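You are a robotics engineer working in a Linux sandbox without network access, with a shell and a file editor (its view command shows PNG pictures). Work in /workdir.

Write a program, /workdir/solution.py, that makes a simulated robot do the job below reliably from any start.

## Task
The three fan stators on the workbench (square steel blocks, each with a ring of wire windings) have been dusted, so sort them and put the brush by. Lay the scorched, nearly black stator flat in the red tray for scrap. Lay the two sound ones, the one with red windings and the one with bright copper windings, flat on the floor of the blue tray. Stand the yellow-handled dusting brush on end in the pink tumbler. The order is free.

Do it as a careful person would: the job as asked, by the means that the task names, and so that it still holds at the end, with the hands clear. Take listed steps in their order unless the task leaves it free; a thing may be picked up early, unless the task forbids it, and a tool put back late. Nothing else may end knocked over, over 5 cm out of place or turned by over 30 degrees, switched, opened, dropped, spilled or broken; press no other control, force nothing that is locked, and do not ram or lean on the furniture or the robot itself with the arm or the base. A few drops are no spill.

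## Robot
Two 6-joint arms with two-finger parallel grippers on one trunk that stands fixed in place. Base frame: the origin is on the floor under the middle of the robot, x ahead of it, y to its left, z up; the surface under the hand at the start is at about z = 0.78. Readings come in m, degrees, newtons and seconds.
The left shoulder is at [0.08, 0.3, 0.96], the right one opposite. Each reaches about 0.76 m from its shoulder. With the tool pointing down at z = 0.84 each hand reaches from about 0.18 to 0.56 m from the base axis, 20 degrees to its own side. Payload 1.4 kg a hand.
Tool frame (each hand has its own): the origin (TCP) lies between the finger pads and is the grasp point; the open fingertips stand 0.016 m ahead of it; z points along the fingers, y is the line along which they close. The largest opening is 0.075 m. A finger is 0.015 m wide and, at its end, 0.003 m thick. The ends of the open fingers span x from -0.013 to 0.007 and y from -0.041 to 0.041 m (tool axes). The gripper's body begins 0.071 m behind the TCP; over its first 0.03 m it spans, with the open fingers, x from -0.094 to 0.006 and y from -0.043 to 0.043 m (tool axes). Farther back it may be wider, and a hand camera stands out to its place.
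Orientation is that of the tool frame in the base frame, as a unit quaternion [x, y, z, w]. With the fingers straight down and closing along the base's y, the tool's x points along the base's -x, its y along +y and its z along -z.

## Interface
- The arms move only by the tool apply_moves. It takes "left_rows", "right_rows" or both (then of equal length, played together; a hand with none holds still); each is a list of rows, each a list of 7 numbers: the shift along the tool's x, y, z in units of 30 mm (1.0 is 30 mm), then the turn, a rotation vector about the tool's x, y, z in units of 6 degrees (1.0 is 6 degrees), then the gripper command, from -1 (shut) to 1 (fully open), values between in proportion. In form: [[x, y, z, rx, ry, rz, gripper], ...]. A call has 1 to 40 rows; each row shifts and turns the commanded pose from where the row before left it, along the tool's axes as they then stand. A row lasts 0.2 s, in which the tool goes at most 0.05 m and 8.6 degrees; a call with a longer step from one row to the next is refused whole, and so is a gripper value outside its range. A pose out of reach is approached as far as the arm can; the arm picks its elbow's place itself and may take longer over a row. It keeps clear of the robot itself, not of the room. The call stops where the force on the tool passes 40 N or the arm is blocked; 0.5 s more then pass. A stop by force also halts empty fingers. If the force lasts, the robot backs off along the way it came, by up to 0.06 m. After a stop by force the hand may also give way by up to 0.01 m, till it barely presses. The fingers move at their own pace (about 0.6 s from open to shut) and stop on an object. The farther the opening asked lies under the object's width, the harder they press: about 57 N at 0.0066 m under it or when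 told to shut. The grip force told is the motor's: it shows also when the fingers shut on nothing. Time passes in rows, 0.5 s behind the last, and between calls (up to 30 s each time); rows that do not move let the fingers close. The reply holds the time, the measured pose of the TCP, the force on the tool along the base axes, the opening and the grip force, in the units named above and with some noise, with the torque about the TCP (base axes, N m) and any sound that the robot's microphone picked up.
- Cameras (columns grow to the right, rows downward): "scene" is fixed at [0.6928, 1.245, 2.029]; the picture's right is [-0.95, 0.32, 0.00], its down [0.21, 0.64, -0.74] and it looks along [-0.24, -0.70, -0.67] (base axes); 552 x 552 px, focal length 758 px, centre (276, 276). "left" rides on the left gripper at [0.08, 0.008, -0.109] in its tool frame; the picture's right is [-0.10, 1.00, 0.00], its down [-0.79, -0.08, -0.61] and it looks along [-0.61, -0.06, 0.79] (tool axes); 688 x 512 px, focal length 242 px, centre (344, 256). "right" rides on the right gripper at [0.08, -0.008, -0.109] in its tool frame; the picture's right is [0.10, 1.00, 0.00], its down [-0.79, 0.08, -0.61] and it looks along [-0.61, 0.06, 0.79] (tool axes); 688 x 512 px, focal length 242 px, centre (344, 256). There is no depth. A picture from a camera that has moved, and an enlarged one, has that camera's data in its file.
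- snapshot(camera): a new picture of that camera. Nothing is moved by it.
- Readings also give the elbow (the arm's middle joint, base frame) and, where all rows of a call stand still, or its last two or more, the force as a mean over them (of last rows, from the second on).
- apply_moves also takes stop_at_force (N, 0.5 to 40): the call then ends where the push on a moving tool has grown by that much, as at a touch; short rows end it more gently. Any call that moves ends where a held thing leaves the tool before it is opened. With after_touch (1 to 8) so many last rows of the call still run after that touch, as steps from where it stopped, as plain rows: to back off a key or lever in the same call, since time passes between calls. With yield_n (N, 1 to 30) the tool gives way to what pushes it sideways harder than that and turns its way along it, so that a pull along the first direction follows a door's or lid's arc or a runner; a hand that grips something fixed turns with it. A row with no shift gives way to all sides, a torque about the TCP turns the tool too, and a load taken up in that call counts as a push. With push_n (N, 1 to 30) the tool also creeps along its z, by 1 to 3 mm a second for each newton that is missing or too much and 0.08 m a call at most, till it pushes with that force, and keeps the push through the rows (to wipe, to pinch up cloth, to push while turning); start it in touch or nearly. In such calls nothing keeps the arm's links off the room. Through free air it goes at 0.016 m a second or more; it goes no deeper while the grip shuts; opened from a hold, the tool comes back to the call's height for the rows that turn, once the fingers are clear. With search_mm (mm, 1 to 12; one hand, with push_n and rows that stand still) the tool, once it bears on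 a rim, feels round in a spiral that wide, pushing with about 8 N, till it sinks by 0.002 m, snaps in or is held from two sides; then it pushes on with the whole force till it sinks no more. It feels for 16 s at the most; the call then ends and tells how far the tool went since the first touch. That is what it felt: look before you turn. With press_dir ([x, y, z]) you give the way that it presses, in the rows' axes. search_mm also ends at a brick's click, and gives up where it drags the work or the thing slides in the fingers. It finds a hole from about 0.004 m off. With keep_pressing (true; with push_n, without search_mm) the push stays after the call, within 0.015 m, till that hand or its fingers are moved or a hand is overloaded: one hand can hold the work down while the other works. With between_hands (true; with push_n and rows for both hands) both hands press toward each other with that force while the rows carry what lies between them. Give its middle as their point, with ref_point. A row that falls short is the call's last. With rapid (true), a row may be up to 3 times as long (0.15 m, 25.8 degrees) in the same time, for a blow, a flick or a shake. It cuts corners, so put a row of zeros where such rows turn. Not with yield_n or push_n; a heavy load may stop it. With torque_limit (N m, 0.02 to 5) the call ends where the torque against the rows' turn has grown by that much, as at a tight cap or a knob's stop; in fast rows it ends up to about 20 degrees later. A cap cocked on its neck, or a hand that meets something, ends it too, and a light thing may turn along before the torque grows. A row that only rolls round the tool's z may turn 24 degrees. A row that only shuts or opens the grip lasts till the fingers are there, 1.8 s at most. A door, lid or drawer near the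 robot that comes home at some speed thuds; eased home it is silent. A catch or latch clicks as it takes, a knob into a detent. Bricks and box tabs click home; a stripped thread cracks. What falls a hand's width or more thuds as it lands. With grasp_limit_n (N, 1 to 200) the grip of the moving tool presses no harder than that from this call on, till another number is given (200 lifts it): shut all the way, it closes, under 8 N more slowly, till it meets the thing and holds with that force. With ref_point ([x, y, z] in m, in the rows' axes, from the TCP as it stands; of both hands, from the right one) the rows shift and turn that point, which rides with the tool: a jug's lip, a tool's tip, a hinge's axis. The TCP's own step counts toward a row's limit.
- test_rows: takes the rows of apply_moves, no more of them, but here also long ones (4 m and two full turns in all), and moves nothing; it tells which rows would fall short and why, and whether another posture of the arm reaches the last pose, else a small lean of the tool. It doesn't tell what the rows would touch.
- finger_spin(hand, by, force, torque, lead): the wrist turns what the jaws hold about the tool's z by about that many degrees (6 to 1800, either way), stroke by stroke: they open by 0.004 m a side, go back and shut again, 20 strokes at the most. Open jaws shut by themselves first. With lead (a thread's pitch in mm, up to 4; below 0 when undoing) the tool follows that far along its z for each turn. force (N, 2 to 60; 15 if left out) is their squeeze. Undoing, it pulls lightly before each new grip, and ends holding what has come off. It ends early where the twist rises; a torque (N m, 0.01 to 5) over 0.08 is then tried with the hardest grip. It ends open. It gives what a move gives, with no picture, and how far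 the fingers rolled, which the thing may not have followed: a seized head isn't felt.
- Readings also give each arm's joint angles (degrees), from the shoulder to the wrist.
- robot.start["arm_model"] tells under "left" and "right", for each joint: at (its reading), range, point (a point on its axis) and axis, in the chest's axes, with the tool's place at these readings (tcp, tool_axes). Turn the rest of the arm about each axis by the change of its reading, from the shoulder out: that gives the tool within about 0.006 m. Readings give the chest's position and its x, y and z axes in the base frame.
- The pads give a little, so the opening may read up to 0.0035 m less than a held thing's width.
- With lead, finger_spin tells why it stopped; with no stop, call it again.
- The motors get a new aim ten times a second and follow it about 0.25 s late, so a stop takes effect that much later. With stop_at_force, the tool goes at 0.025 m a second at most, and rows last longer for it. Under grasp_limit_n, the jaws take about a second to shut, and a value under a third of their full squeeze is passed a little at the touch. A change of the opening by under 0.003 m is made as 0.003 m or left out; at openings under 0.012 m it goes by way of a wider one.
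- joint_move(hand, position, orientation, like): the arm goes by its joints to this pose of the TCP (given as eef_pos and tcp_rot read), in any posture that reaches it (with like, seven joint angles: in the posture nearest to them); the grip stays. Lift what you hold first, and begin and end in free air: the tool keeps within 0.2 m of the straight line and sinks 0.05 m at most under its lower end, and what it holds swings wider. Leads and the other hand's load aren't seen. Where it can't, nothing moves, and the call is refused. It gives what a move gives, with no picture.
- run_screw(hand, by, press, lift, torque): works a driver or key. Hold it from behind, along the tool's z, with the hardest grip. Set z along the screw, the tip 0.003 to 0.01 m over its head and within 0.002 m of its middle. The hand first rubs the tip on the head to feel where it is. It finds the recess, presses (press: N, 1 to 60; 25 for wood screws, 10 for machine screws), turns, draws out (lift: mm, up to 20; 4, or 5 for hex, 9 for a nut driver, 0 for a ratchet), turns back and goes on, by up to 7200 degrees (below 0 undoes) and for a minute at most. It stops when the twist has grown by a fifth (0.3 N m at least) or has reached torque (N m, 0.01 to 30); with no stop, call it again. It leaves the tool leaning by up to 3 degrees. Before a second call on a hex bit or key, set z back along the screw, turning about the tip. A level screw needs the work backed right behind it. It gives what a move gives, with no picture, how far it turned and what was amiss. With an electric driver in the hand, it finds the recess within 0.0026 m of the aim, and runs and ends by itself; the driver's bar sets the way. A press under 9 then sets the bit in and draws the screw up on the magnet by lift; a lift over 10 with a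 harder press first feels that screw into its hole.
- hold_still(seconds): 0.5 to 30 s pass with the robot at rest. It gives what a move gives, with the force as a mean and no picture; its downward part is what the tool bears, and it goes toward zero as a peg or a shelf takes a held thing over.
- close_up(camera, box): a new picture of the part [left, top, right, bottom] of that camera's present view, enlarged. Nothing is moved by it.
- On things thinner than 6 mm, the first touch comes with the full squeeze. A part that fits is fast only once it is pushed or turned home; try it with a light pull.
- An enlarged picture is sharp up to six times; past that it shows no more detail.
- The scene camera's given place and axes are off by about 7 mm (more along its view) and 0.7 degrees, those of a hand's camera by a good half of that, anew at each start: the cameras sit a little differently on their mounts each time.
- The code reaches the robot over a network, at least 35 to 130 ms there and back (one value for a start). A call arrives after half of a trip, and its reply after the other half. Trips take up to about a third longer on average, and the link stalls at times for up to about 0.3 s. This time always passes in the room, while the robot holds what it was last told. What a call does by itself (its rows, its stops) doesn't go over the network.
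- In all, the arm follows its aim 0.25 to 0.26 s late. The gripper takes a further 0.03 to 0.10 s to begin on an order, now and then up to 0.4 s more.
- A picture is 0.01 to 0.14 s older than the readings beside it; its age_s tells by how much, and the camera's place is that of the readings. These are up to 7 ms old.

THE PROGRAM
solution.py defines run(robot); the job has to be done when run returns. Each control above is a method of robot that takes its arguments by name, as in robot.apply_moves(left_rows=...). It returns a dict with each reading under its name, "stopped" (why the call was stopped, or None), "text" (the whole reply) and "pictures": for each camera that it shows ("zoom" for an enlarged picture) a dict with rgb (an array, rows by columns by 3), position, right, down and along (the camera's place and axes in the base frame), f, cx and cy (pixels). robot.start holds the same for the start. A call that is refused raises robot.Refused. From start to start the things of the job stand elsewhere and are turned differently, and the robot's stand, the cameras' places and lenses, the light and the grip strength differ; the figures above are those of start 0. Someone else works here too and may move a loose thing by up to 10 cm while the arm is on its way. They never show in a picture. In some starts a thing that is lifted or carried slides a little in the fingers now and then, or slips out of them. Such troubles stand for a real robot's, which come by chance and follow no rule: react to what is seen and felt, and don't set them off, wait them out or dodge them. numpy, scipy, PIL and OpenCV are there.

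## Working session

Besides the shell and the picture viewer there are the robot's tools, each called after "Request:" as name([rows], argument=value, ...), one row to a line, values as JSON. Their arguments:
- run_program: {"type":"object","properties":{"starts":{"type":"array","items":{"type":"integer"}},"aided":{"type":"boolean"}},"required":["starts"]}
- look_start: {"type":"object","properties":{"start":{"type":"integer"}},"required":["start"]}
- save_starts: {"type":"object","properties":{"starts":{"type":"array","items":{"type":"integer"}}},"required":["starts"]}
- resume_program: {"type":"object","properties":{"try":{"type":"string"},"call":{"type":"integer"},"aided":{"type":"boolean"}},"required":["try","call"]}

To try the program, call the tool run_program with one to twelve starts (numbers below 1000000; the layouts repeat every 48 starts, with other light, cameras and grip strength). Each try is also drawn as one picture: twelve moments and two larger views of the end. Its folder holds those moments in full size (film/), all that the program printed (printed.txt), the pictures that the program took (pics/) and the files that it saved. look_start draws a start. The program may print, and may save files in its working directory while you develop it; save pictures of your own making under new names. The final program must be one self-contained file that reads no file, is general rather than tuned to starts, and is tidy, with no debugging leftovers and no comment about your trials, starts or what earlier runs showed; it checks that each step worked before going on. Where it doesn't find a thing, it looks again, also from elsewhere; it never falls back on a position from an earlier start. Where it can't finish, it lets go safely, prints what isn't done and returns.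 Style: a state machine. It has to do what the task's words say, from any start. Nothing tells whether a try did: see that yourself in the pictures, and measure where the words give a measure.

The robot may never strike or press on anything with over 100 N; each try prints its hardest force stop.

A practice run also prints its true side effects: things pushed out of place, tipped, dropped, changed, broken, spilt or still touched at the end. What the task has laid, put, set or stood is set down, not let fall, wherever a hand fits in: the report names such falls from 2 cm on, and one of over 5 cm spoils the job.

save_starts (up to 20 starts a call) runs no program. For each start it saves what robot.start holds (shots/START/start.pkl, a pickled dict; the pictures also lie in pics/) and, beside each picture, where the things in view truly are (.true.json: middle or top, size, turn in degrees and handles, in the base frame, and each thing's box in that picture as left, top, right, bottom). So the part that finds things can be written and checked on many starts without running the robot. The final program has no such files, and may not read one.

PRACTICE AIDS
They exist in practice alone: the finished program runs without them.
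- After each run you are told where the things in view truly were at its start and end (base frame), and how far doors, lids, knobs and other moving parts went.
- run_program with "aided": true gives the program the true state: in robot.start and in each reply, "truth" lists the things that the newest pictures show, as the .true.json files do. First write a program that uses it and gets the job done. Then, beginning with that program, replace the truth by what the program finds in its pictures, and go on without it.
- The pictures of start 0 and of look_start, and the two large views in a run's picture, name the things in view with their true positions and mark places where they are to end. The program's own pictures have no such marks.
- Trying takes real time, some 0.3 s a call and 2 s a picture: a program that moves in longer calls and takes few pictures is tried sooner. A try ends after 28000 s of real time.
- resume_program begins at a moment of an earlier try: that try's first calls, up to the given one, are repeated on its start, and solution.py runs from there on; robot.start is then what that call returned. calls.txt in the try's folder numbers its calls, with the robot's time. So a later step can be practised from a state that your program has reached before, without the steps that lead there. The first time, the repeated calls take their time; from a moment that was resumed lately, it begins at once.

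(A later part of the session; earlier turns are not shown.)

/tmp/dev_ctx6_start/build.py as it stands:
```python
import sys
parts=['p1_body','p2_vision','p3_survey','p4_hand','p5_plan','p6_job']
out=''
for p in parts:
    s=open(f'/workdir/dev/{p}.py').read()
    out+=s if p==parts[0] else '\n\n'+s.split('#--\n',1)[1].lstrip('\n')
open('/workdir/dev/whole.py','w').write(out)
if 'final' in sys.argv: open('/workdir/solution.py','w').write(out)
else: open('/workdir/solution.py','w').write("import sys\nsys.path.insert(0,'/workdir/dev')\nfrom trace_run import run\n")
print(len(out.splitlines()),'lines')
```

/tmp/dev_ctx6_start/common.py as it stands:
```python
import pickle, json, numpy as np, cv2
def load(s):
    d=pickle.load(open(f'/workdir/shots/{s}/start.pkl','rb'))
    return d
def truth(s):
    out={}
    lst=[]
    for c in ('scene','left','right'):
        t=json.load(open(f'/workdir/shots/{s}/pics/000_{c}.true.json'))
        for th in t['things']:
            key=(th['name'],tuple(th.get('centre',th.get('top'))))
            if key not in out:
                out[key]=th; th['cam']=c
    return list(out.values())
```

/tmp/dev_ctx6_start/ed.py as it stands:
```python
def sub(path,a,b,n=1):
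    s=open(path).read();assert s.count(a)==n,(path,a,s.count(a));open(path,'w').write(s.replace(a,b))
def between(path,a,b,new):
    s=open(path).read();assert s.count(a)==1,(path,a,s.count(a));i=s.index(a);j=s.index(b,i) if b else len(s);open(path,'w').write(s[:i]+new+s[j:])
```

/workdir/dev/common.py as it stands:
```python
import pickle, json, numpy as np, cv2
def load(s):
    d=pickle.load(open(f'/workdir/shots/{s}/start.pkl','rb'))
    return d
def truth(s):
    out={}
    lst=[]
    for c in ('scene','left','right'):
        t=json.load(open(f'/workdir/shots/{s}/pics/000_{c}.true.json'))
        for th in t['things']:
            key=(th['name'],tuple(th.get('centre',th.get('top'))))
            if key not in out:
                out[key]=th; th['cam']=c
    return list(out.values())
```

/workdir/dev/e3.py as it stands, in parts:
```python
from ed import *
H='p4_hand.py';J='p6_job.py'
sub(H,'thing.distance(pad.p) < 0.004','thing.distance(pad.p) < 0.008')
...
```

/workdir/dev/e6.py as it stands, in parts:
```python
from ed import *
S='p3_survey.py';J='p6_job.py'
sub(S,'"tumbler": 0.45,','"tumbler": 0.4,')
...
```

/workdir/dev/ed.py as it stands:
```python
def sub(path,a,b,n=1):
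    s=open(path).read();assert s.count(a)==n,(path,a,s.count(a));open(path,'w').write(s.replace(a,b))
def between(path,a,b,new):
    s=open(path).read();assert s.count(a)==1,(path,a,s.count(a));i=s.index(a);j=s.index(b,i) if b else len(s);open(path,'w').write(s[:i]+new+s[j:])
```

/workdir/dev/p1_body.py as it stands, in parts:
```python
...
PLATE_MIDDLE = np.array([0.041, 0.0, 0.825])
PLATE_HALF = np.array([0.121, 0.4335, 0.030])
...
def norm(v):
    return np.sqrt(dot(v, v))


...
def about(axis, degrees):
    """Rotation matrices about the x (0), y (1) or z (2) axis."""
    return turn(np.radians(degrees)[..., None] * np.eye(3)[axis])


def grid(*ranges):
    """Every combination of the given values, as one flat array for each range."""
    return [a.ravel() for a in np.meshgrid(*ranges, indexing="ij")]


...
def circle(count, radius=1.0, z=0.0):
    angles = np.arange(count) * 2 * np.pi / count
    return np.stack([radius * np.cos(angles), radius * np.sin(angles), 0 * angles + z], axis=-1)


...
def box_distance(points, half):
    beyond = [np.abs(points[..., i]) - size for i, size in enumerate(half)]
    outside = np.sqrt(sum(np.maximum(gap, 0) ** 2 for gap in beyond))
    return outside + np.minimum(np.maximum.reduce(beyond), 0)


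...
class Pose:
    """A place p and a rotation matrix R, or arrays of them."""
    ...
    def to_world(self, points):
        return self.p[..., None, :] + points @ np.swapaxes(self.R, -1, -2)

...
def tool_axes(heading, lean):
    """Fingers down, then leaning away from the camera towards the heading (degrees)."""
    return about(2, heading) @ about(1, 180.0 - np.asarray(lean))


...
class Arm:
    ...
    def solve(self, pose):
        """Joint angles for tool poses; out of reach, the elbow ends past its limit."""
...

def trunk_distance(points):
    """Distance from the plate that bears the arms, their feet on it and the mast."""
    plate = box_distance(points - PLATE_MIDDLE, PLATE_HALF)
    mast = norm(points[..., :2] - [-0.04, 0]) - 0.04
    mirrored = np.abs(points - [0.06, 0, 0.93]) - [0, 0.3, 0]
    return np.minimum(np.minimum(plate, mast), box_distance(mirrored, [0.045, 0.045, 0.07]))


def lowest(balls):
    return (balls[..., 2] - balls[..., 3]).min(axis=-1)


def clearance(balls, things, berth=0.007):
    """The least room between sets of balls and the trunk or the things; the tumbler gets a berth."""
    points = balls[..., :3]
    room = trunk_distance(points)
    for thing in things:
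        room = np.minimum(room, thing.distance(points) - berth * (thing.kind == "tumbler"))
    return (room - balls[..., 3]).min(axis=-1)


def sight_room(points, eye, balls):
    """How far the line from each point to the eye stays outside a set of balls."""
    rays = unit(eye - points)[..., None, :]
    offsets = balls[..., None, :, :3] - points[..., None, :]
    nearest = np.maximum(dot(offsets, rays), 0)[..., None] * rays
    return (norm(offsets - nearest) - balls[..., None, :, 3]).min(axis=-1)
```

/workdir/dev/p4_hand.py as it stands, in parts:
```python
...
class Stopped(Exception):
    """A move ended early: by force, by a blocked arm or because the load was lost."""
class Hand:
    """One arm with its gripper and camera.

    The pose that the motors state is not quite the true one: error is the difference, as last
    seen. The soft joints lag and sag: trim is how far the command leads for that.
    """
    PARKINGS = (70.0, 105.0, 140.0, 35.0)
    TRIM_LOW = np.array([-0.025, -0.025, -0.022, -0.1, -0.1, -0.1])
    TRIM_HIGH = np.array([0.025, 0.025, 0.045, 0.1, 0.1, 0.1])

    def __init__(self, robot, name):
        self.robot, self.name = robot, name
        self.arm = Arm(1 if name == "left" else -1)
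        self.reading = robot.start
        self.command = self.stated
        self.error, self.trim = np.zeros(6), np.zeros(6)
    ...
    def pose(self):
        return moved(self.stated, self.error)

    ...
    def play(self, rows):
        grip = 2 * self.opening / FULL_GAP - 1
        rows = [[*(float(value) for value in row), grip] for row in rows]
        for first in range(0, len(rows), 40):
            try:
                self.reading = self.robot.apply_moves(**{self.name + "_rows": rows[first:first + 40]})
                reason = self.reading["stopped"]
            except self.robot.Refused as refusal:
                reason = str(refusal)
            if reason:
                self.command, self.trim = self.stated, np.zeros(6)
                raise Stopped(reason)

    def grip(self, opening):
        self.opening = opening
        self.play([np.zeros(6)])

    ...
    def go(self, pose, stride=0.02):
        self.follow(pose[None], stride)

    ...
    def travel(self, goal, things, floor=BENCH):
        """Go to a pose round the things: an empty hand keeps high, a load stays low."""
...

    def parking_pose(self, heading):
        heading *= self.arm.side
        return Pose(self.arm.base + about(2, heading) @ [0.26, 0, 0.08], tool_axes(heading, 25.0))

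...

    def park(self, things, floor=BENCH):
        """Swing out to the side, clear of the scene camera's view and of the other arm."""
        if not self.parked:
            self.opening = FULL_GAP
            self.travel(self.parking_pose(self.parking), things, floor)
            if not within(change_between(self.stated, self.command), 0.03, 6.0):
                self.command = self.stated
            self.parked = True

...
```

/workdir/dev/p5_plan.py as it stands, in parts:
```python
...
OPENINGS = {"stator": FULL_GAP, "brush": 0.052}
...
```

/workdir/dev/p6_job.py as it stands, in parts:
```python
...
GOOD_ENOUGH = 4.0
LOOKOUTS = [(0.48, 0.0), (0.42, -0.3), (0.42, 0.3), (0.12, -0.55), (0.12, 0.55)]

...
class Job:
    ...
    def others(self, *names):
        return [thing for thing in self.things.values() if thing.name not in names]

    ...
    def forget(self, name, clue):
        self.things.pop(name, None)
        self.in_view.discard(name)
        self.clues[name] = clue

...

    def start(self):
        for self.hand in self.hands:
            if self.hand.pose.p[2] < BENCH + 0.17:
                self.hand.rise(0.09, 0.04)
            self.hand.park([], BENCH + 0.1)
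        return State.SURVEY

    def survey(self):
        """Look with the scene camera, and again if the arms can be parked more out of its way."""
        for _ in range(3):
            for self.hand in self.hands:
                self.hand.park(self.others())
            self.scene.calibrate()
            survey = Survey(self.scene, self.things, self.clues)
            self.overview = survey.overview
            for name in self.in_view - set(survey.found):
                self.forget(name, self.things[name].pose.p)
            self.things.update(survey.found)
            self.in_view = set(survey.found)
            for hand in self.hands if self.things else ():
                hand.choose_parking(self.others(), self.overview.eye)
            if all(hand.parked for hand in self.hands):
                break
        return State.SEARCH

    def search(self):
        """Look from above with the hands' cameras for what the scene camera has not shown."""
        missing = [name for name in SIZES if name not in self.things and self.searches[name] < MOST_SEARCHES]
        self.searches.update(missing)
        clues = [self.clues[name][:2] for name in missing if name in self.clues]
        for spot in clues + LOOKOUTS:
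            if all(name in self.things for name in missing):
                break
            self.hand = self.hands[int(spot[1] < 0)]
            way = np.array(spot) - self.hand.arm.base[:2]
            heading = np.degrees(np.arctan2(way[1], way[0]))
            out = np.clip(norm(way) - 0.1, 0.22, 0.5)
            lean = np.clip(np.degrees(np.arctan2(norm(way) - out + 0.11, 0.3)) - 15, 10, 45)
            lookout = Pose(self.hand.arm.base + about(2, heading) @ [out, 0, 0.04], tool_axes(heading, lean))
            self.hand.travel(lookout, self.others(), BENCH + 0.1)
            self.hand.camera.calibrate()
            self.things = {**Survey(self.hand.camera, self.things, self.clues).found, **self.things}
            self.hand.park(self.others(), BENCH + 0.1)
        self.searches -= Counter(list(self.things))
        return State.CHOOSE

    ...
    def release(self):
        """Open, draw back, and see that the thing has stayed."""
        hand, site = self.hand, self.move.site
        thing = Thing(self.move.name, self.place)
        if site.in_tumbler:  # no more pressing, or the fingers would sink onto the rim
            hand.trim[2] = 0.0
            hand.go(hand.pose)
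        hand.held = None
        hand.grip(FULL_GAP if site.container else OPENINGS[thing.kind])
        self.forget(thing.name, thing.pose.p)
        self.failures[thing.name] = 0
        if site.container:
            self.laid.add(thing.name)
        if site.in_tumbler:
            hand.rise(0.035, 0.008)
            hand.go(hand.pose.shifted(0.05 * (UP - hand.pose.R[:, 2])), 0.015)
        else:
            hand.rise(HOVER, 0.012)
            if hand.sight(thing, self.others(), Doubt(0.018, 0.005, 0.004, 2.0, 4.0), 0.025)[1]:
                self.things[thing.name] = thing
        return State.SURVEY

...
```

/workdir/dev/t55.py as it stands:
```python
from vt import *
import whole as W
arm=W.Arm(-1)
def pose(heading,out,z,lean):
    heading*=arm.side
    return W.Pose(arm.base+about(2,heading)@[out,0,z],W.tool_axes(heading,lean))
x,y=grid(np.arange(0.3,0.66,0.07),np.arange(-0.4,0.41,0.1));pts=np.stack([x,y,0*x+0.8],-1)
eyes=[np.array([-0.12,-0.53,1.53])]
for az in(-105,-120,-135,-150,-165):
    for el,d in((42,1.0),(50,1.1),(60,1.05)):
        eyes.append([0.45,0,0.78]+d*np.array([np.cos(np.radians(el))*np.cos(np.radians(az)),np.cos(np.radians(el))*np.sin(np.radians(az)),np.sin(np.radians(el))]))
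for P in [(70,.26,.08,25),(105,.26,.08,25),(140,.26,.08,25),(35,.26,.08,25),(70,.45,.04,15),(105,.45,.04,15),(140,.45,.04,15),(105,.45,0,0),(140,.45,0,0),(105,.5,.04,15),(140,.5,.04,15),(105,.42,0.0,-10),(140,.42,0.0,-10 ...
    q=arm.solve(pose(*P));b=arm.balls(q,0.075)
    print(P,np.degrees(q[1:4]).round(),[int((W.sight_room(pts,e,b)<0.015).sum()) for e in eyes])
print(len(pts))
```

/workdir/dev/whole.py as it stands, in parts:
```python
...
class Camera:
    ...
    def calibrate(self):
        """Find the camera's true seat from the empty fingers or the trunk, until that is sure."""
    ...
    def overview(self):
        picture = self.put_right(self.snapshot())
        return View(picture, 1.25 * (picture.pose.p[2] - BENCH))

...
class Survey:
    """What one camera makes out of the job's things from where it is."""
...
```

```bash
cd /workdir/dev; cat p2_vision.py
```

```text
from p1_body import *
#--
# ---------------------------------------------------------------- seeing

FINEST = 2500.0  # pixels a metre; finer pictures are shrunk to this
WOOD = np.array([0.18, -0.21])  # the bench's tint: red and blue against green, as logarithms

# The feature by which each thing is spotted from afar, and the width of its patch.
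LOOKS = {"stator": ("wire", 0.06), "brush": ("yellow", 0.06), "tumbler": ("shape", 0.06),
         "red tray": ("red", 0.14), "blue tray": ("blue", 0.16)}

# The brush from tail to bristles: place along it, half width and half thickness.
BRUSH_OUTLINE = np.array([
    (-0.0795, 0.0035, 0.003), (-0.064, 0.007, 0.005), (-0.050, 0.0085, 0.005),
    (-0.036, 0.0085, 0.005), (-0.006, 0.0065, 0.005), (0.004, 0.008, 0.005),
    (0.018, 0.0125, 0.005), (0.050, 0.013, 0.005), (0.078, 0.0165, 0.005)])
BRUSH_JOINTS = np.array([-0.063, 0.019, 0.050])  # where handle, ferrule and bristles begin

# The outline of an open finger, as the hand's camera sees it.
FINGER_OUTLINE = np.array([
    (-0.0324, 0.0375, -0.0250), (-0.0035, 0.0367, 0.0114), (0.0045, 0.0384, 0.0164),
    (0.0054, 0.0396, 0.0155), (0.0001, 0.0480, -0.0057), (0.0078, 0.0572, -0.0480)])


def blur(image, sigma):
    return cv2.GaussianBlur(image, (0, 0), max(sigma, 0.3))


@dataclass
class Picture:
    rgb: np.ndarray
    pose: Pose
    focal: float
    centre: np.ndarray

    @classmethod
    def read(cls, data):
        axes = np.stack([data["right"], data["down"], data["along"]], axis=-1)
        pose = Pose(np.array(data["position"]), Rotation.from_matrix(axes).as_matrix())
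        return cls(data["rgb"], pose, data["f"], np.array([data["cx"], data["cy"]]))

    @property
    def size(self):
        return np.array(self.rgb.shape[1::-1])

    def project(self, points):
        local = self.pose.to_local(points)
        return self.centre + self.focal * local[..., :2] / np.maximum(local[..., 2:], 0.005)

    def shrunk(self, scale):
        rgb = cv2.resize(self.rgb, None, fx=scale, fy=scale, interpolation=cv2.INTER_AREA)
        return Picture(rgb, self.pose, self.focal * scale, self.centre * scale)


def light_and_tint(rgb):
    logs = np.log(blur(rgb.astype(np.float32), 0.7) + 8)
    return logs.mean(axis=2), blur(logs[..., ::2] - logs[..., 1:2], 0.8)


def colour_cast(picture):
    """A camera's cast in red, green and blue, by the commonest colour where the bench must be."""
    x, y = grid(np.arange(0.3, 0.75, 0.02), np.arange(-0.55, 0.55, 0.02))
    pixels = picture.project(np.stack([x, y, 0 * x + BENCH], axis=-1)).astype(int)
    column, row = pixels[((pixels >= 0) & (pixels < picture.size)).all(axis=-1)].T
    tints = light_and_tint(blur(picture.rgb, 1.5))[1][row, column]
    alike = norm(tints[:, None] - tints) < 0.05
    votes = alike.sum(axis=1) * np.exp(-(norm(tints - WOOD) / 0.075) ** 2)
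    if votes.max(initial=0) < 3:
        return np.ones(3, np.float32)
    red, blue = np.median(tints[alike[votes.argmax()]], axis=0) - WOOD
    return np.exp([red, 0, blue], dtype=np.float32)


def feature_maps(rgb, mm):
    """What each pixel looks like, at mm pixels a millimetre; the wood in view trims the tint."""
    light, tint = light_and_tint(rgb)
    wood = (np.abs(tint - WOOD) < 0.11).all(axis=-1)
    usual_light = np.median(light)
    if wood.mean() > 0.1:
        tint -= np.median(tint[wood], axis=0) - WOOD
        usual_light = np.median(light[wood])
    red, blue = cv2.split(tint)

    tone = np.dstack([light, 1.5 * red, 1.5 * blue])
    gx, gy = (cv2.Sobel(tone, -1, *order, scale=1 / 8) for order in ((1, 0), (0, 1)))
    xx, yy, xy = (blur(dot(a, b), 0.8) for a, b in ((gx, gx), (gy, gy), (gx, gy)))
    strength = xx + yy + 0.025 ** 2

    disc = cv2.getStructuringElement(cv2.MORPH_ELLIPSE, (2 * max(1, int(1.5 * mm)) + 1,) * 2)
    glints = np.minimum(cv2.morphologyEx(light, cv2.MORPH_TOPHAT, disc), 0.35)
    smooth = blur(light, 0.4 * mm)
    ring = np.round(3.2 * mm * circle(8)[:, :2]).astype(int)
    around = np.min([np.roll(smooth, step, axis=(0, 1)) for step in ring], axis=0)
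    return {
        "edge cos": (xx - yy) / strength,
        "edge sin": 2 * xy / strength,
        "wire": ramp(blur(glints, 1.2 * mm), 0.05, 0.14) * ramp(blur(red, 1.2 * mm), 0.14, 0.28),
        "glint": ramp(glints, 0.03, 0.15),
        "hole": ramp(around - smooth, 0.03, 0.35),
        "red": ramp(red, 0.4, 0.6) * ramp(blue + 0.5 * red, -0.1, 0.05),
        "blue": ramp(blue - red, 0.25, 0.5),
        "yellow": ramp(blue, -0.45, -0.7) * ramp(red + 0.25 * blue, 0.2, 0.08),
        "straw": ramp(red + blue, -0.12, -0.22) * ramp(red, 0.0, 0.06),
        "orange": ramp(red, 0.33, 0.48) * ramp(blue + 0.5 * red, -0.05, -0.2),
        "pink": ramp(blue, -0.17, -0.11) * ramp(red, 0.04, 0.09) * ramp(red, 0.33, 0.26),
        "grey": ramp(red - blue, 0.3, 0.15) * ramp(blue - red, 0.3, 0.15) * ramp(light, 5.1, 4.7),
        "wood": ramp(norm(tint - WOOD), 0.13, 0.08),
        "glow": light - usual_light + 1.6 * red - 1.3 * blue,
        "hue": red + blue,
    }


class View:
    """A picture made ready for finding things at about a distance from its camera.

    Solids (distance functions) and balls are what may stand in the way.
    """

    def __init__(self, picture, distance, solids=(), balls=None):
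        self.picture = picture.shrunk(min(1.0, FINEST * distance / picture.focal))
        self.eye = picture.pose.p
        self.mm = self.picture.focal / distance / 1000
        self.maps = feature_maps(self.picture.rgb, self.mm)
        self.blurred = {}
        self.solids, self.balls = solids, balls

    def map(self, name, haze):
        if (name, haze) not in self.blurred:
            self.blurred[name, haze] = blur(self.maps[name].astype(np.float32), haze * self.mm)
        return self.blurred[name, haze]

    def sample(self, name, pixels, haze):
        """A map, blurred by haze millimetres, at rows of pixels."""
        spots = (pixels - 0.5).astype(np.float32)
        return cv2.remap(self.map(name, haze), spots, None, cv2.INTER_LINEAR)

    def shows(self, points):
        pixels = self.picture.project(points)
        shown = ((pixels > 1) & (pixels < self.picture.size - 1)).all(axis=-1)
        for solid in self.solids:
            shown &= unblocked(points, self.eye, solid, last=0.15)
        if self.balls is not None:
            shown &= sight_room(points, self.eye, self.balls) > 0.004
        return shown

    def match(self, marks, poses, haze):
        """How well the picture bears out a thing's marks at each pose; 1 at the very best."""
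        total = np.zeros(len(poses.p))
        for mark in marks:
            pixels = self.picture.project(poses.to_world(mark.points))
            if mark.feature == "edge":
                ahead = self.picture.project(poses.to_world(mark.points + 0.001 * mark.along))
                u, v = np.moveaxis(ahead - pixels, -1, 0)
                values = ((v * v - u * u) * self.sample("edge cos", pixels, haze)
                          - 2 * u * v * self.sample("edge sin", pixels, haze)) / (u * u + v * v + 1e-9)
            else:
                values = self.sample(mark.feature, pixels, haze)
            total += mark.weight * values.mean(axis=-1)
        return total


@dataclass
class Mark:
    """Points of a thing at which a feature shows, or with a negative weight must not."""
    feature: str
    weight: float
    points: np.ndarray
    along: np.ndarray = None

    def where(self, keep):
        along = None if self.along is None else self.along[keep]
        return Mark(self.feature, self.weight, self.points[keep], along)


def edges(weight, lines, count):
    """An edge mark with count points on each piece of some lines of corners."""
    starts = np.concatenate([line[:-1] for line in lines])
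    steps = np.concatenate([np.diff(line, axis=0) for line in lines])
    shares = (np.arange(count)[:, None, None] + 0.5) / count
    return Mark("edge", weight, (starts + shares * steps).reshape(-1, 3),
                np.tile(unit(steps), (count, 1)))


def unblocked(points, eye, distance, first=0.003, last=0.07):
    """Which points have a ray to the eye that is free over a stretch of it."""
    steps = np.minimum(np.arange(first, last, 0.0035), norm(eye - points)[:, None])[..., None]
    return distance(points[:, None] + unit(eye - points)[:, None] * steps).min(axis=1) > 0


def stator_marks(half, eye):
    side, wire, coil = half[0], 0.0062, 0.0232
    face, crown = half[2] - 2 * wire, half[2] - wire

    def solid(p):
        radius = norm(p[..., :2])
        block = np.maximum(box_distance(p, [side - 0.001, side - 0.001, face]), 0.017 - radius)
        return np.minimum(block, np.hypot(radius - coil, np.abs(p[..., 2]) - crown) - wire) + 0.0005

    def seen(mark):
        return mark.where(unblocked(mark.points, eye, solid))

    near = np.sign(eye[2])
    windings = [circle(20, coil + wire * np.cos(a), sign * (crown + wire * np.sin(a)))
                for a in np.radians([15, 90, 165]) for sign in (1, -1)]
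    halo = np.concatenate([circle(24, side + 0.005, near * z) for z in (face, crown)]
                          + [circle(8, 0.008, near * crown), circle(8, 0.016, 0)])
    beside = halo[unblocked(halo, eye, lambda p: np.hypot(
        norm(p[..., :2]) - coil, np.abs(p[..., 2]) - crown) - wire - 0.002, first=-0.06)]
    corner, across = side - 0.0045, unit(np.cross(eye, UP))
    flanks = [corner * np.sign(way) + 0.0045 * way + np.outer([-face, face], UP)
              for way in (across, -across)]
    facing = ramp(abs(unit(eye)[2]), 0.15, 0.45)
    return [seen(Mark("wire", 0.35, np.concatenate(windings))), Mark("wire", -0.35, beside),
            seen(Mark("hole", 0.3 * facing, frame(corner, corner, near * face)[:4])),
            seen(edges(0.35, [frame(side, side, face), frame(side, side, -face)], 10)),
            edges(0.3 * (1 - facing), flanks, 6)]


def brush_marks(eye):
    facing = unit(eye * [0, 1, 1])
    across = np.cross(facing, [1, 0, 0])

    def sections(x):
        """The spine, and from there the ways to the flank and to the side that faces the eye."""
        width, depth = (np.interp(x, BRUSH_OUTLINE[:, 0], BRUSH_OUTLINE[:, i]) for i in (1, 2))
        return (np.outer(x, [1, 0, 0]), np.outer(np.hypot(width * across[1], depth * across[2]), across),
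                np.outer(1 / np.hypot(facing[1] / width, facing[2] / depth), facing))

    def face(first, last, count):
        middle, side, front = sections(np.linspace(first, last, count))
        return np.concatenate([middle + 0.8 * front + share * side for share in (-0.6, 0, 0.6)])

    spine, flank, _ = sections(np.linspace(BRUSH_OUTLINE[0, 0], BRUSH_OUTLINE[-1, 0], 33))
    outside = [spine + sign * (flank + 0.004 * across) for sign in (-1, 1)]
    joints = [middle + front + np.outer([-0.6, 0.6], side)
              for middle, side, front in zip(*sections(BRUSH_JOINTS))]
    handle, ferrule, bristles = BRUSH_JOINTS
    tail = face(handle - 0.012, handle - 0.002, 3)
    return [Mark("yellow", 0.3, face(handle + 0.002, ferrule, 16)),
            Mark("yellow", 0.2, face(bristles - 0.012, bristles - 0.001, 5)),
            Mark("yellow", -0.25, face(bristles + 0.001, bristles + 0.012, 5)),
            Mark("yellow", -0.45, np.concatenate(outside)),
            Mark("orange", 0.1, tail), Mark("yellow", -0.05, tail),
            edges(0.3, [spine + flank, spine - flank], 1), edges(0.15, joints, 7)]


def tumbler_marks(half, eye):
    rim = circle(36, half[0] - 0.001, half[2])
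    foot = circle(36, half[0] - 0.006, 0.001 - half[2])
    across = unit(np.cross(eye, UP))
    sides = [np.stack([sign * half[0] * across + half * UP,
                       sign * (half[0] - 0.005) * across - half * UP]) for sign in (-1, 1)]
    mouth = np.concatenate([circle(16, share * half[0], half[2]) for share in (0.4, 0.8)])
    halo = circle(36, half[0] + 0.006, half[2])
    base = edges(0.05, [np.concatenate([foot, foot[:1]])], 1)
    return [Mark("pink", 0.3, mouth), Mark("pink", -0.2, halo[halo[:, :2] @ eye[:2] < 0]),
            Mark("glint", 0.2, rim), edges(0.25, [np.concatenate([rim, rim[:1]])], 1),
            edges(0.2, sides, 12), base.where(base.points[:, :2] @ eye[:2] > 0)]


def tray_marks(name, eye):
    tray = Thing(name, ORIGIN)
    x, y, z = tray.half

    def loops(grown):
        return [frame(x + grown, y + grown, z), frame(x + grown, y + grown, -z)]

    def walls(points):
        return tray.distance(points) + 0.0005

    halo = edges(0, loops(0.006), 8).points
    outline = edges(0.4, loops(0) + [frame(x - TRAY_WALL, y - TRAY_WALL, TRAY_FLOOR - z)], 8)
    colour = name.split()[0]
    return [Mark(colour, 0.6, edges(0, loops(-0.005) + loops(-0.035), 6).points),
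            Mark(colour, -0.6, halo[unblocked(halo, eye, lambda p: walls(p) - 0.003, -0.12, 0.12)]),
            outline.where(unblocked(outline.points, eye, walls, last=0.12))]


def marks_in(view, thing):
    """The marks of a thing that a view can show; one mostly hidden counts for less."""
    eye = thing.pose.to_local(view.eye)
    if thing.kind == "stator":
        marks = stator_marks(thing.half, eye)
    elif thing.kind == "tumbler":
        marks = tumbler_marks(thing.half, eye)
    else:
        marks = brush_marks(eye) if thing.kind == "brush" else tray_marks(thing.name, eye)
    shown = []
    for mark in marks:
        if mark.feature == "edge" and thing.kind != "brush":
            mark = mark.where(np.abs(dot(mark.along, unit(eye - mark.points))) < 0.93)
        keep = view.shows(thing.pose.to_world(mark.points))
        if keep.any() and mark.weight:
            share = min(1.0, 2.5 * keep.mean())
            shown.append(replace(mark.where(keep), weight=mark.weight * share))
    return shown


@dataclass
class Doubt:
    """How far a guess may be off: sideways at most, and as a rule in place (m) and turn (degrees)."""
    reach: float
    side: float
    height: float
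    tilt: float
    spin: float


def fit(view, guesses, doubt, axes=np.eye(3)):
    """The thing that best explains the view, and its match; the doubt holds along the given axes."""
    tilt, spin = np.radians([doubt.tilt, doubt.spin])
    likely = np.array([doubt.side, doubt.side, doubt.height, tilt, tilt, spin])
    spread = np.minimum(likely, [0.004, 0.004, 0.008, 0.12, 0.12, 0.12])
    steps = np.arange(-int(doubt.reach / 0.006), int(doubt.reach / 0.006) + 1) * 0.006
    shifts = np.stack(grid(steps, steps, *[[0.0]] * 4), axis=-1)

    def changed(guess, changes):
        along_base = np.concatenate([changes[..., :3] @ axes.T, changes[..., 3:] @ axes.T], axis=-1)
        return Thing(guess.name, moved(guess.pose, along_base))

    def improve(guess, change, haze, narrowing):
        marks = marks_in(view, changed(guess, change))

        def worth(changes):
            oddness = np.log1p((changes / (2 * likely + 1e-9)) ** 2).sum(axis=-1)
            return view.match(marks, changed(guess, changes).pose, haze) - 0.02 * oddness

        if narrowing is None:
            values = worth(shifts)
            return values.max(), guess, shifts[values.argmax()]
        change, value = maximise(worth, change, spread * narrowing, 8)
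        return value, guess, change

    found = [(0, guess, np.zeros(6)) for guess in guesses]
    for haze, narrowing, keep in ((4.0, None, 7), (1.5, 1.0, 2), (0.5, 0.4, 1), (0.3, 0.15, 1)):
        found = [improve(guess, change, haze, narrowing) for _, guess, change in found]
        found = sorted(found, key=lambda result: -result[0])[:keep]
    thing = changed(*found[0][1:])
    return thing, view.match(marks_in(view, thing), thing.pose[None], 0.5)[0]


def plate_marks(eye):
    x, y, z = PLATE_HALF
    outline = edges(1.0, [frame(x, y, z) + PLATE_MIDDLE, frame(x, y, -z) + PLATE_MIDDLE], 30)
    return [outline.where(unblocked(outline.points, eye, trunk_distance))]


def finger_marks(tool, gap):
    finger = FINGER_OUTLINE + [0, (gap - FULL_GAP) / 2, 0]
    flesh = finger[[1, 4]].mean(axis=0) + np.outer(np.linspace(0, 0.8, 8),
                                                   finger[[0, 5]].mean(axis=0) - finger[1])
    sides = ([1, -1, 1], [1, 1, 1])
    return [edges(1.0, [tool.to_world(finger * side) for side in sides], 10),
            Mark("grey", 0.3, tool.to_world(np.concatenate([flesh * side for side in sides])))]


def mount_error(picture, marks, shift, degrees):
    """How a camera really sits in its stated axes, judged by marks on the robot, and the match."""
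    view = View(picture, norm(marks[0].points.mean(axis=0) - picture.pose.p))
    marks = [mark.where(view.shows(mark.points)) for mark in marks]
    if not all(len(mark.points) for mark in marks):
        return ORIGIN, 0.0
    likely = np.repeat([shift, np.radians(degrees)], 3)

    def worth(changes, pixels):
        seeming = picture.pose @ moved(ORIGIN, changes).inverse() @ picture.pose.inverse()
        return view.match(marks, seeming, pixels / view.mm) - 0.003 * norm(changes / likely) ** 2

    change, match = np.zeros(6), 0.0
    for pixels, widening in ((3.0, 1.5), (1.0, 0.5), (0.4, 0.2)):
        change, match = maximise(lambda c: worth(c, pixels), change, likely * widening, 6, 300)
    return moved(ORIGIN, change), match


def spots(view, name, count, decoy=None):
    """The places over the bench that look most like a thing from afar, best first.

    A decoy is a tray whose walls look alike and are left out.
    """
    feature, width = LOOKS["stator" if name in STATORS else name]
    x, y = np.meshgrid(np.arange(-0.15, 0.9, 0.01), np.arange(-0.7, 0.7, 0.01))
    points = np.stack([x, y, 0 * x + BENCH + 0.9 * SIZES[name][2]], axis=-1)
    if feature == "shape":
        models = Thing(name, Pose(points.reshape(-1, 3), np.eye(3))).resting(BENCH)
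        marks = tumbler_marks(models.half, view.eye - [0.5, 0, BENCH])
        peaks = view.match(marks, models.pose, 2.5).reshape(x.shape)
    else:
        look = view.sample(feature, view.picture.project(points), 4.0)
        if decoy:
            look *= unblocked(points.reshape(-1, 3), view.eye, lambda p: decoy.distance(p) - 0.012,
                              -0.06, 0.02).reshape(x.shape)
        peaks = blur(look, width / 0.04) - blur(look, width / 0.015)
    peaks[box_distance(points - PLATE_MIDDLE, PLATE_HALF[:2]) < 0] = 0
    found = []
    while len(found) < count and peaks.max() > 0.02:
        found.append(points.reshape(-1, 3)[peaks.argmax()])
        peaks[norm(points - found[-1]) < 0.8 * width] = 0
    return found


def winding_colour(view, stator):
    """How brightly a stator's windings glow beside the bench, and how red they are."""
    windings = stator_marks(stator.half, stator.pose.to_local(view.eye))[0]
    points = stator.pose.to_world(windings.points)
    pixels = view.picture.project(points[view.shows(points) | ~view.shows(points).any()])[None]
    return np.array([np.median(view.sample(name, pixels, 1.0)) for name in ("glow", "hue")])
```

```bash
cd /workdir/dev; python3 t55.py; python3 - <<'E'
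import cv2,numpy as np
from common import *
ims=[]
for s in (256,211,230,201,2018,2035):
    d=load(s);p=d['pictures']['scene'];ims.append(cv2.resize(p['rgb'],(500,500))[...,::-1]);print(s,np.round(p['position'],2))
cv2.imwrite('/workdir/view/a.png',np.vstack([np.hstack(ims[:3]),np.hstack(ims[3:])]))
E
```

```text
(70, 0.26, 0.08, 25) [-15. 104.  65.] [38, 0, 0, 0, 32, 2, 0, 51, 11, 0, 32, 13, 0, 14, 7, 0]
(105, 0.26, 0.08, 25) [-15. 104.  65.] [25, 0, 0, 0, 0, 0, 0, 39, 3, 0, 30, 12, 0, 13, 8, 1]
(140, 0.26, 0.08, 25) [-15. 104.  65.] [15, 0, 0, 0, 1, 0, 0, 25, 4, 0, 28, 10, 1, 11, 10, 2]
(35, 0.26, 0.08, 25) [-15. 104.  65.] [36, 26, 9, 3, 49, 25, 5, 47, 23, 6, 31, 16, 3, 12, 6, 0]
(70, 0.45, 0.04, 15) [41. 44. 81.] [6, 0, 0, 0, 6, 0, 0, 8, 1, 0, 3, 1, 0, 0, 0, 0]
(105, 0.45, 0.04, 15) [41. 44. 81.] [0, 0, 0, 0, 0, 0, 0, 0, 0, 0, 0, 0, 0, 0, 0, 0]
(140, 0.45, 0.04, 15) [41. 44. 81.] [0, 0, 0, 0, 0, 0, 0, 0, 0, 0, 0, 0, 0, 0, 0, 0]
(105, 0.45, 0, 0) [ 63.  14. 103.] [0, 0, 0, 0, 0, 0, 0, 0, 0, 0, 0, 0, 0, 0, 0, 0]
(140, 0.45, 0, 0) [ 63.  14. 103.] [0, 0, 0, 0, 0, 0, 0, 0, 0, 0, 0, 0, 0, 0, 0, 0]
(105, 0.5, 0.04, 15) [58. 14. 93.] [0, 0, 0, 0, 0, 0, 0, 0, 0, 0, 0, 0, 0, 0, 0, 0]
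(140, 0.5, 0.04, 15) [58. 14. 93.] [0, 0, 0, 0, 0, 0, 0, 0, 0, 0, 0, 0, 0, 0, 0, 0]
(105, 0.42, 0.0, -10) [ 65.  14. 112.] [0, 0, 0, 0, 0, 0, 0, 0, 0, 0, 0, 0, 0, 0, 0, 0]
(140, 0.42, 0.0, -10) [ 65.  14. 112.] [0, 0, 0, 0, 0, 0, 0, 0, 0, 0, 0, 0, 0, 0, 0, 0]
(105, 0.42, 0.04, 0) [ 58.  14. 108.] [0, 0, 0, 0, 0, 0, 0, 0, 0, 0, 0, 0, 0, 0, 0, 0]
(140, 0.42, 0.04, 0) [ 58.  14. 108.] [0, 0, 0, 0, 0, 0, 0, 0, 0, 0, 0, 0, 0, 0, 0, 0]
54
256 [-0.12 -0.53  1.53]
211 [0.08 0.44 1.74]
230 [0.13 0.67 1.97]
201 [0.15 0.51 1.76]
2018 [0.06 0.49 1.64]
2035 [0.28 0.47 1.76]
```

View /workdir/view/a.png

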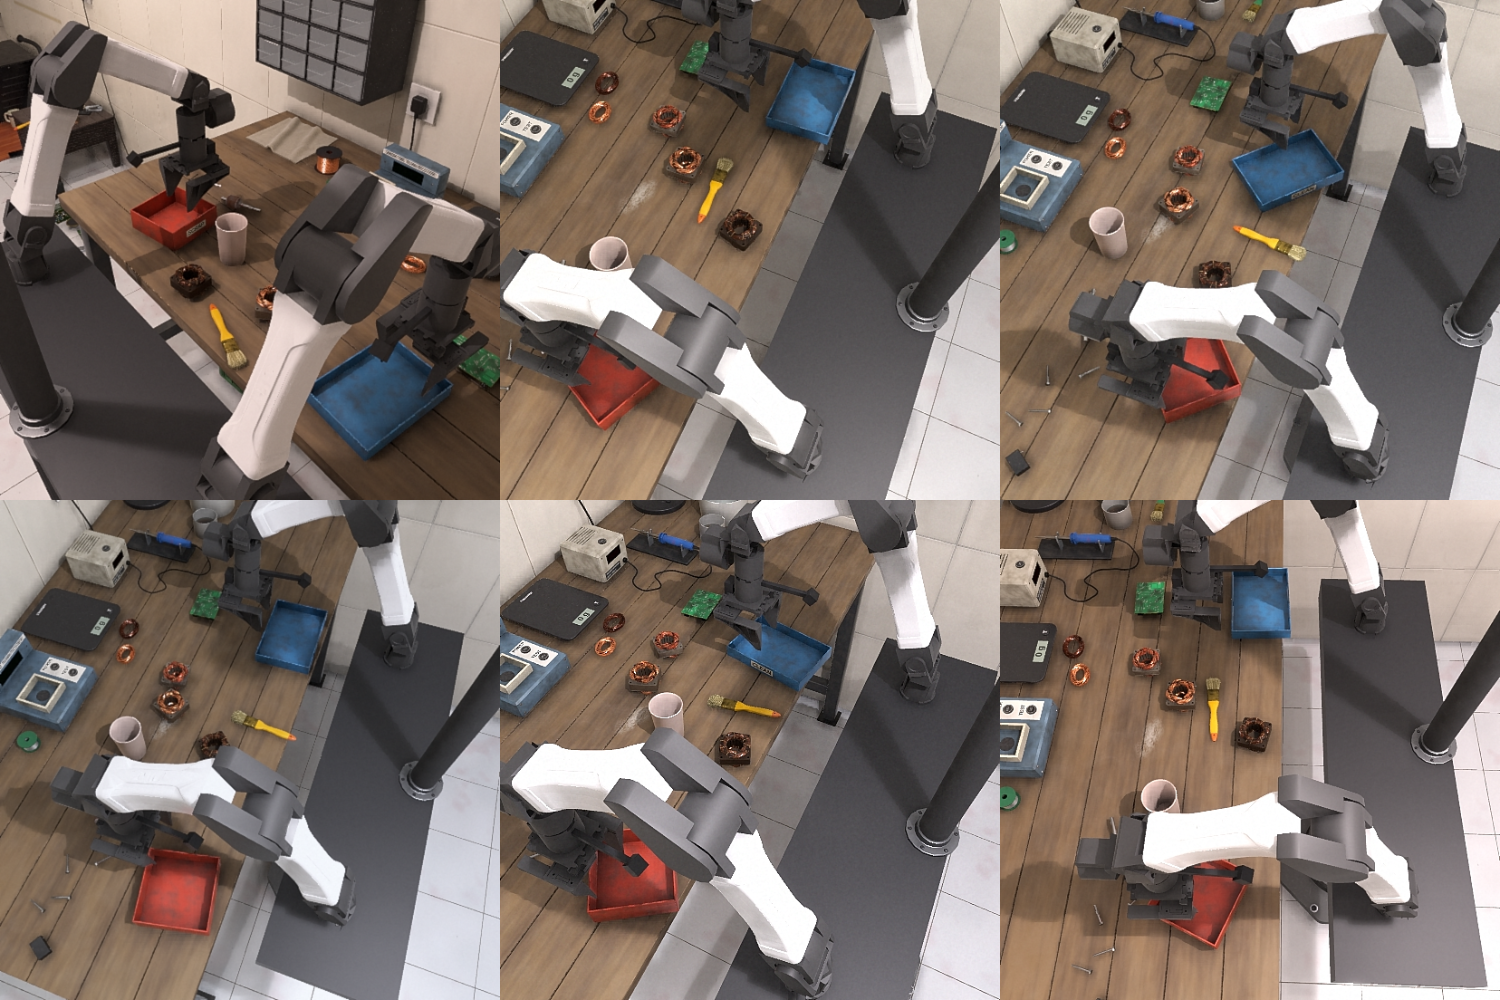

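```bash
cd /workdir/dev; python3 - <<'E'
import numpy as np
from common import *
def hit(s,u,v,z):
    p=load(s)['pictures']['scene'];k=p['rgb'].shape[0]/500
    d=np.array(p['along'])+np.array(p['right'])*(u*p['rgb'].shape[1]/500-p['cx'])/p['f']+np.array(p['down'])*(v*k-p['cy'])/p['f']
    e=np.array(p['position']);return np.round(e+d*(z-e[2])/d[2],3)
print(hit(2035,300,141,0),hit(2035,490,141,0))
print(hit(230,360,186,0),hit(230,490,205,0))
print(hit(2018,350,215,0))
print(hit(201,335,172,0))
E
grep -l . /workdir/runs/028_start256/calls.txt; grep -n "near\|wall" /workdir/runs/028_start256/calls.txt | head -3
```

```text
[ 0.116 -0.948  0.   ] [-0.7   -0.976  0.   ]
[ 0.309 -0.911  0.   ] [-0.146 -0.993  0.   ]
[ 0.294 -0.909  0.   ]
[ 0.24  -0.929 -0.   ]
/workdir/runs/028_start256/calls.txt
```

```bash
cd /workdir/dev; sed -i 's/^for P in .*/for P in [(70,.26,.08,25),(105,.45,.04,15),(120,.45,.04,15),(120,.43,.04,15),(120,.41,.04,15),(120,.43,.0,15),(130,.43,.02,15),(130,.45,.04,20),(120,.40,.0,10)]:/' t55.py; sed -i 's/print(P,np.degrees(q\[1:4\]).round(),/print(P,np.degrees(q[1:4]).round(),round((b[:,1]-b[:,3]).min(),2),round((b[:,0]-b[:,3]).min(),2),/' t55.py; python3 t55.py
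```

```text
(70, 0.26, 0.08, 25) [-15. 104.  65.] -0.62 -0.0 [38, 0, 0, 0, 32, 2, 0, 51, 11, 0, 32, 13, 0, 14, 7, 0]
(105, 0.45, 0.04, 15) [41. 44. 81.] -0.83 -0.13 [0, 0, 0, 0, 0, 0, 0, 0, 0, 0, 0, 0, 0, 0, 0, 0]
(120, 0.45, 0.04, 15) [41. 44. 81.] -0.78 -0.25 [0, 0, 0, 0, 0, 0, 0, 0, 0, 0, 0, 0, 0, 0, 0, 0]
(120, 0.43, 0.04, 15) [34. 55. 76.] -0.77 -0.24 [0, 0, 0, 0, 0, 0, 0, 0, 0, 0, 1, 0, 0, 0, 0, 0]
(120, 0.41, 0.04, 15) [28. 64. 73.] -0.75 -0.23 [0, 0, 0, 0, 0, 0, 0, 0, 0, 0, 2, 0, 0, 0, 0, 0]
(120, 0.43, 0.0, 15) [32. 68. 66.] -0.77 -0.24 [0, 0, 0, 0, 0, 0, 0, 0, 0, 0, 1, 0, 0, 0, 0, 0]
(130, 0.43, 0.02, 15) [32. 62. 71.] -0.72 -0.31 [0, 0, 0, 0, 0, 0, 0, 0, 0, 0, 1, 0, 0, 0, 0, 0]
(130, 0.45, 0.04, 20) [33. 57. 70.] -0.73 -0.32 [0, 0, 0, 0, 0, 0, 0, 0, 0, 0, 1, 0, 0, 0, 0, 0]
(120, 0.4, 0.0, 10) [29. 71. 70.] -0.75 -0.23 [0, 0, 0, 0, 0, 0, 0, 0, 0, 0, 2, 0, 0, 0, 0, 0]
54
```

```bash
cd /workdir/dev; python3 - <<'E'
from ed import *
# 1 parking
sub('p4_hand.py','''    PARKINGS = (70.0, 105.0, 140.0, 35.0)
''','''    # Parking places by the shoulder: heading, distance, height and the tool's lean.
    PARKINGS = [(heading, 0.26, 0.08, 25.0) for heading in (70.0, 105.0, 140.0, 35.0)]
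    PARKINGS += [(120.0, 0.42, 0.04, 15.0)]
''')
between('p4_hand.py','    def parking_pose(self, heading):','    def park(self','''    def outward(self, heading, distance, height, lean):
        """The tool's pose at a place from the shoulder, with its camera on the inside."""
        return Pose(self.arm.base + about(2, heading) @ [distance, 0, height], tool_axes(heading, lean))

    def parking_pose(self, parking):
        return self.outward(parking[0] * self.arm.side, *parking[1:])

    def choose_parking(self, points, eye):
        """Change to a parking place that hides fewer of some points from the scene camera."""

        def hidden(parking):
            balls = self.arm.balls(self.arm.solve(self.parking_pose(parking)), FULL_GAP)
            return (sight_room(points, eye, balls) < 0.01).sum()

        best = min(self.PARKINGS, key=hidden)
        if hidden(best) < hidden(self.parking) - 1:
            self.parking, self.parked = best, False

''')
sub('p6_job.py','''            lookout = Pose(self.hand.arm.base + about(2, heading) @ [out, 0, 0.04], tool_axes(heading, lean))
            self.hand.travel(lookout, self.others(), BENCH + 0.1)
            self.hand.camera.calibrate()
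            self.things = {**Survey(self.hand.camera, self.things, self.clues).found, **self.things}
''','''            self.hand.travel(self.hand.outward(heading, out, 0.04, lean), self.others(), BENCH + 0.1)
            self.hand.camera.calibrate()
            for name, thing in Survey(self.hand.camera, self.things, self.clues).found.items():
                twins = [other for other in self.others()
                         if other.kind == thing.kind and norm(other.pose.p - thing.pose.p) < 0.045]
                if not twins:
                    self.things.setdefault(name, thing)
''')
sub('p6_job.py','''    def start(self):
        for self.hand in self.hands:
''','''    def choose_parkings(self):
        """Keep the things in the scene camera's view; while one is missing, the whole work area."""
        points = [thing.pose.to_world(circle(8) * thing.half) for thing in self.others()]
        if len(self.things) < len(SIZES):
            points.append(WORK_AREA)
        for hand in self.hands:
            hand.choose_parking(np.concatenate(points), self.scene.pose.p)

    def start(self):
        self.choose_parkings()
        for self.hand in self.hands:
''')
sub('p6_job.py','''            for hand in self.hands if self.things else ():
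                hand.choose_parking(self.others(), self.overview.eye)
''','''            self.choose_parkings()
''')
sub('p6_job.py','''LOOKOUTS =''','''WORK_AREA = np.stack(grid(np.arange(0.25, 0.66, 0.08), np.arange(-0.4, 0.41, 0.1), [BENCH + 0.02]), axis=-1)
LOOKOUTS =''')
# 3 out of reach
sub('p4_hand.py','''            if reason:
                self.command, self.trim = self.stated, np.zeros(6)
                raise Stopped(reason)
''','''            if reason or "out of reach" in self.reading["text"]:  # the rows did not all take effect
                self.command, self.trim = self.stated, np.zeros(6)
            if reason:
                raise Stopped(reason)
''')
# 5 release
sub('p6_job.py','''        if site.in_tumbler:  # no more pressing, or the fingers would sink onto the rim
            hand.trim[2] = 0.0
            hand.go(hand.pose)
        hand.held = None
        hand.grip(FULL_GAP if site.container else OPENINGS[thing.kind])
        self.forget(thing.name, thing.pose.p)
        self.failures[thing.name] = 0
        if site.container:
            self.laid.add(thing.name)
''','''        hand.trim[2] = 0.0  # no more pressing, or the fingers would sink when they open
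        hand.go(hand.pose)
        hand.held = None
        self.forget(thing.name, thing.pose.p)
        self.failures[thing.name] = 0
        if site.container:
            self.laid.add(thing.name)
        hand.grip(FULL_GAP if site.container else OPENINGS[thing.kind])
''')
E
grep -n "out of reach" -r /workdir/runs/033_start250/*.txt | head -5 | cut -c1-400; grep -c "out of reach" /workdir/runs/028_start2*/calls.txt; head -c 900 /workdir/runs/028_start250/calls.txt
```

```text
/workdir/runs/033_start250/printed.txt:18:right hand out of reach, approached as far as the arm can: row 1 (row 1: the arm would meet the robot's body; short by 0.01 m and 2.0 degrees)
/workdir/runs/033_start250/printed.txt:22:['stopped', 'text', 'time_s', 'left_eef_pos', 'left_tcp_rot', 'left_force', 'left_torque', 'left_finger_gap', 'left_finger_force', 'left_joint angles', 'left_elbow', 'right_eef_pos', 'right_tcp_rot', 'right_force', 'right_torque', 'right_finger_gap', 'right_finger_force', 'right_joint angles', 'right_elbow', 'right hand out of reach, approached as far as t
/workdir/runs/033_start250/printed.txt:25:in [ 0.052 -0.492  0.868] [-94. -17.   0. 144.  39.  92.  12.] ["right hand out of reach, approached as far as the arm can: row 1 (row 1: the arm would meet the robot's body; short by 0.009 m and 0.0 degrees)", "right joints allow a turn about the tool's z of: [110.0, 0.0]"]
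/workdir/runs/028_start229/calls.txt:0
/workdir/runs/028_start250/calls.txt:0
/workdir/runs/028_start251/calls.txt:0
/workdir/runs/028_start252/calls.txt:0
/workdir/runs/028_start253/calls.txt:0
/workdir/runs/028_start254/calls.txt:0
/workdir/runs/028_start255/calls.txt:0
/workdir/runs/028_start256/calls.txt:0
/workdir/runs/028_start257/calls.txt:0
/workdir/runs/028_start258/calls.txt:0
/workdir/runs/028_start259/calls.txt:0
/workdir/runs/028_start260/calls.txt:0
1 0.9 s apply_moves
2 1.9 s apply_moves
3 2.7 s apply_moves
4 4.0 s apply_moves
5 4.0 s snapshot
6 4.2 s snapshot
7 4.5 s close_up
8 4.7 s close_up
9 5.0 s close_up
10 5.4 s close_up
11 5.8 s close_up
12 6.2 s close_up
13 6.7 s close_up
14 7.2 s close_up
15 15.3 s apply_moves
16 15.4 s snapshot
17 16.3 s apply_moves
18 16.4 s close_up
19 17.8 s apply_moves
20 18.5 s apply_moves
21 18.6 s close_up
22 20.5 s apply_moves
23 22.0 s apply_moves
24 24.2 s apply_moves
25 24.9 s apply_moves
26 25.0 s close_up
27 28.2 s apply_moves
28 28.3 s close_up
29 28.9 s close_up
30 29.2 s snapshot
31 29.5 s close_up
32 30.4 s apply_moves
33 32.1 s apply_moves
34 33.8 s apply_moves
35 34.9 s apply_moves
36 35.7 s apply_moves
37 36.5 s apply_moves
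38 38.9 s apply_moves
39 39.0 s close_up
40 43.9 s apply_moves
41 44.0 s snapshot
42 44.3 s close_up
43 44.5 s close_up
44 44.8 s close_up
45 45.2 s close_up
46 45
```

```bash
cd /workdir/dev; python3 - <<'E'
from ed import *
sub('p4_hand.py','''            if reason or "out of reach" in self.reading["text"]:  # the rows did not all take effect
                self.command, self.trim = self.stated, np.zeros(6)
            if reason:
                raise Stopped(reason)
''','''            if reason or "out of reach" in self.reading["text"]:  # not all rows have taken effect
                self.command, self.trim = self.stated, np.zeros(6)
                if reason or len(rows) > first + 40:
                    raise Stopped(reason or "out of reach")
''')
between('p1_body.py','def trunk_distance(points):','def lowest','''def trunk_distance(points, berth=0.0):
    """Distance from the mast, the plate that bears the arms and, less a berth, their feet on it."""
    mast = norm(points[..., :2] - [-0.04, 0]) - 0.04
    plate = box_distance(points - PLATE_MIDDLE, PLATE_HALF)
    feet = box_distance(np.abs(points - [0.06, 0, 0.93]) - [0, 0.3, 0], [0.045, 0.045, 0.07])
    return np.minimum(np.minimum(mast, plate), feet - berth)


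''')
sub('p1_body.py','room = trunk_distance(points)\n','room = trunk_distance(points, 0.022)\n')
E
python3 build.py; time python3 t26.py
```

```text
1871 lines
7 bruL3.4/10  1s
8 copR3.6/50  1s
15 redR3.8/45D[-72,-19]  2s
20 copR3.4/45 bruR3.6/15  1s
21 bruR3.0/15  1s
23 bruL2.5/30S copR5.1/55D[-90,0]  3s
24 redR3.6/50  1s
27 copR3.7/45D[-104,-60]  2s
29 copR3.0/50  1s
32 bruR1.9/0S  1s
35 bruR2.8/15  1s
36 copL2.7/40S  2s
37 bruL1.9/5S copL4.7/50D[-26,-15] redR8.4/55D[-116,31]  7s
38 bruR1.9/0S  1s
41 bruR2.3/25S copL3.9/45D[-104,-60]  3s
44 copR4.8/50D[-23,-87]  2s
45 copR3.0/35D[-42,-42]  2s
46 copL4.6/50D[-85,-85]  2s
real	1m6.833s
user	0m58.446s
sys	0m8.109s
```

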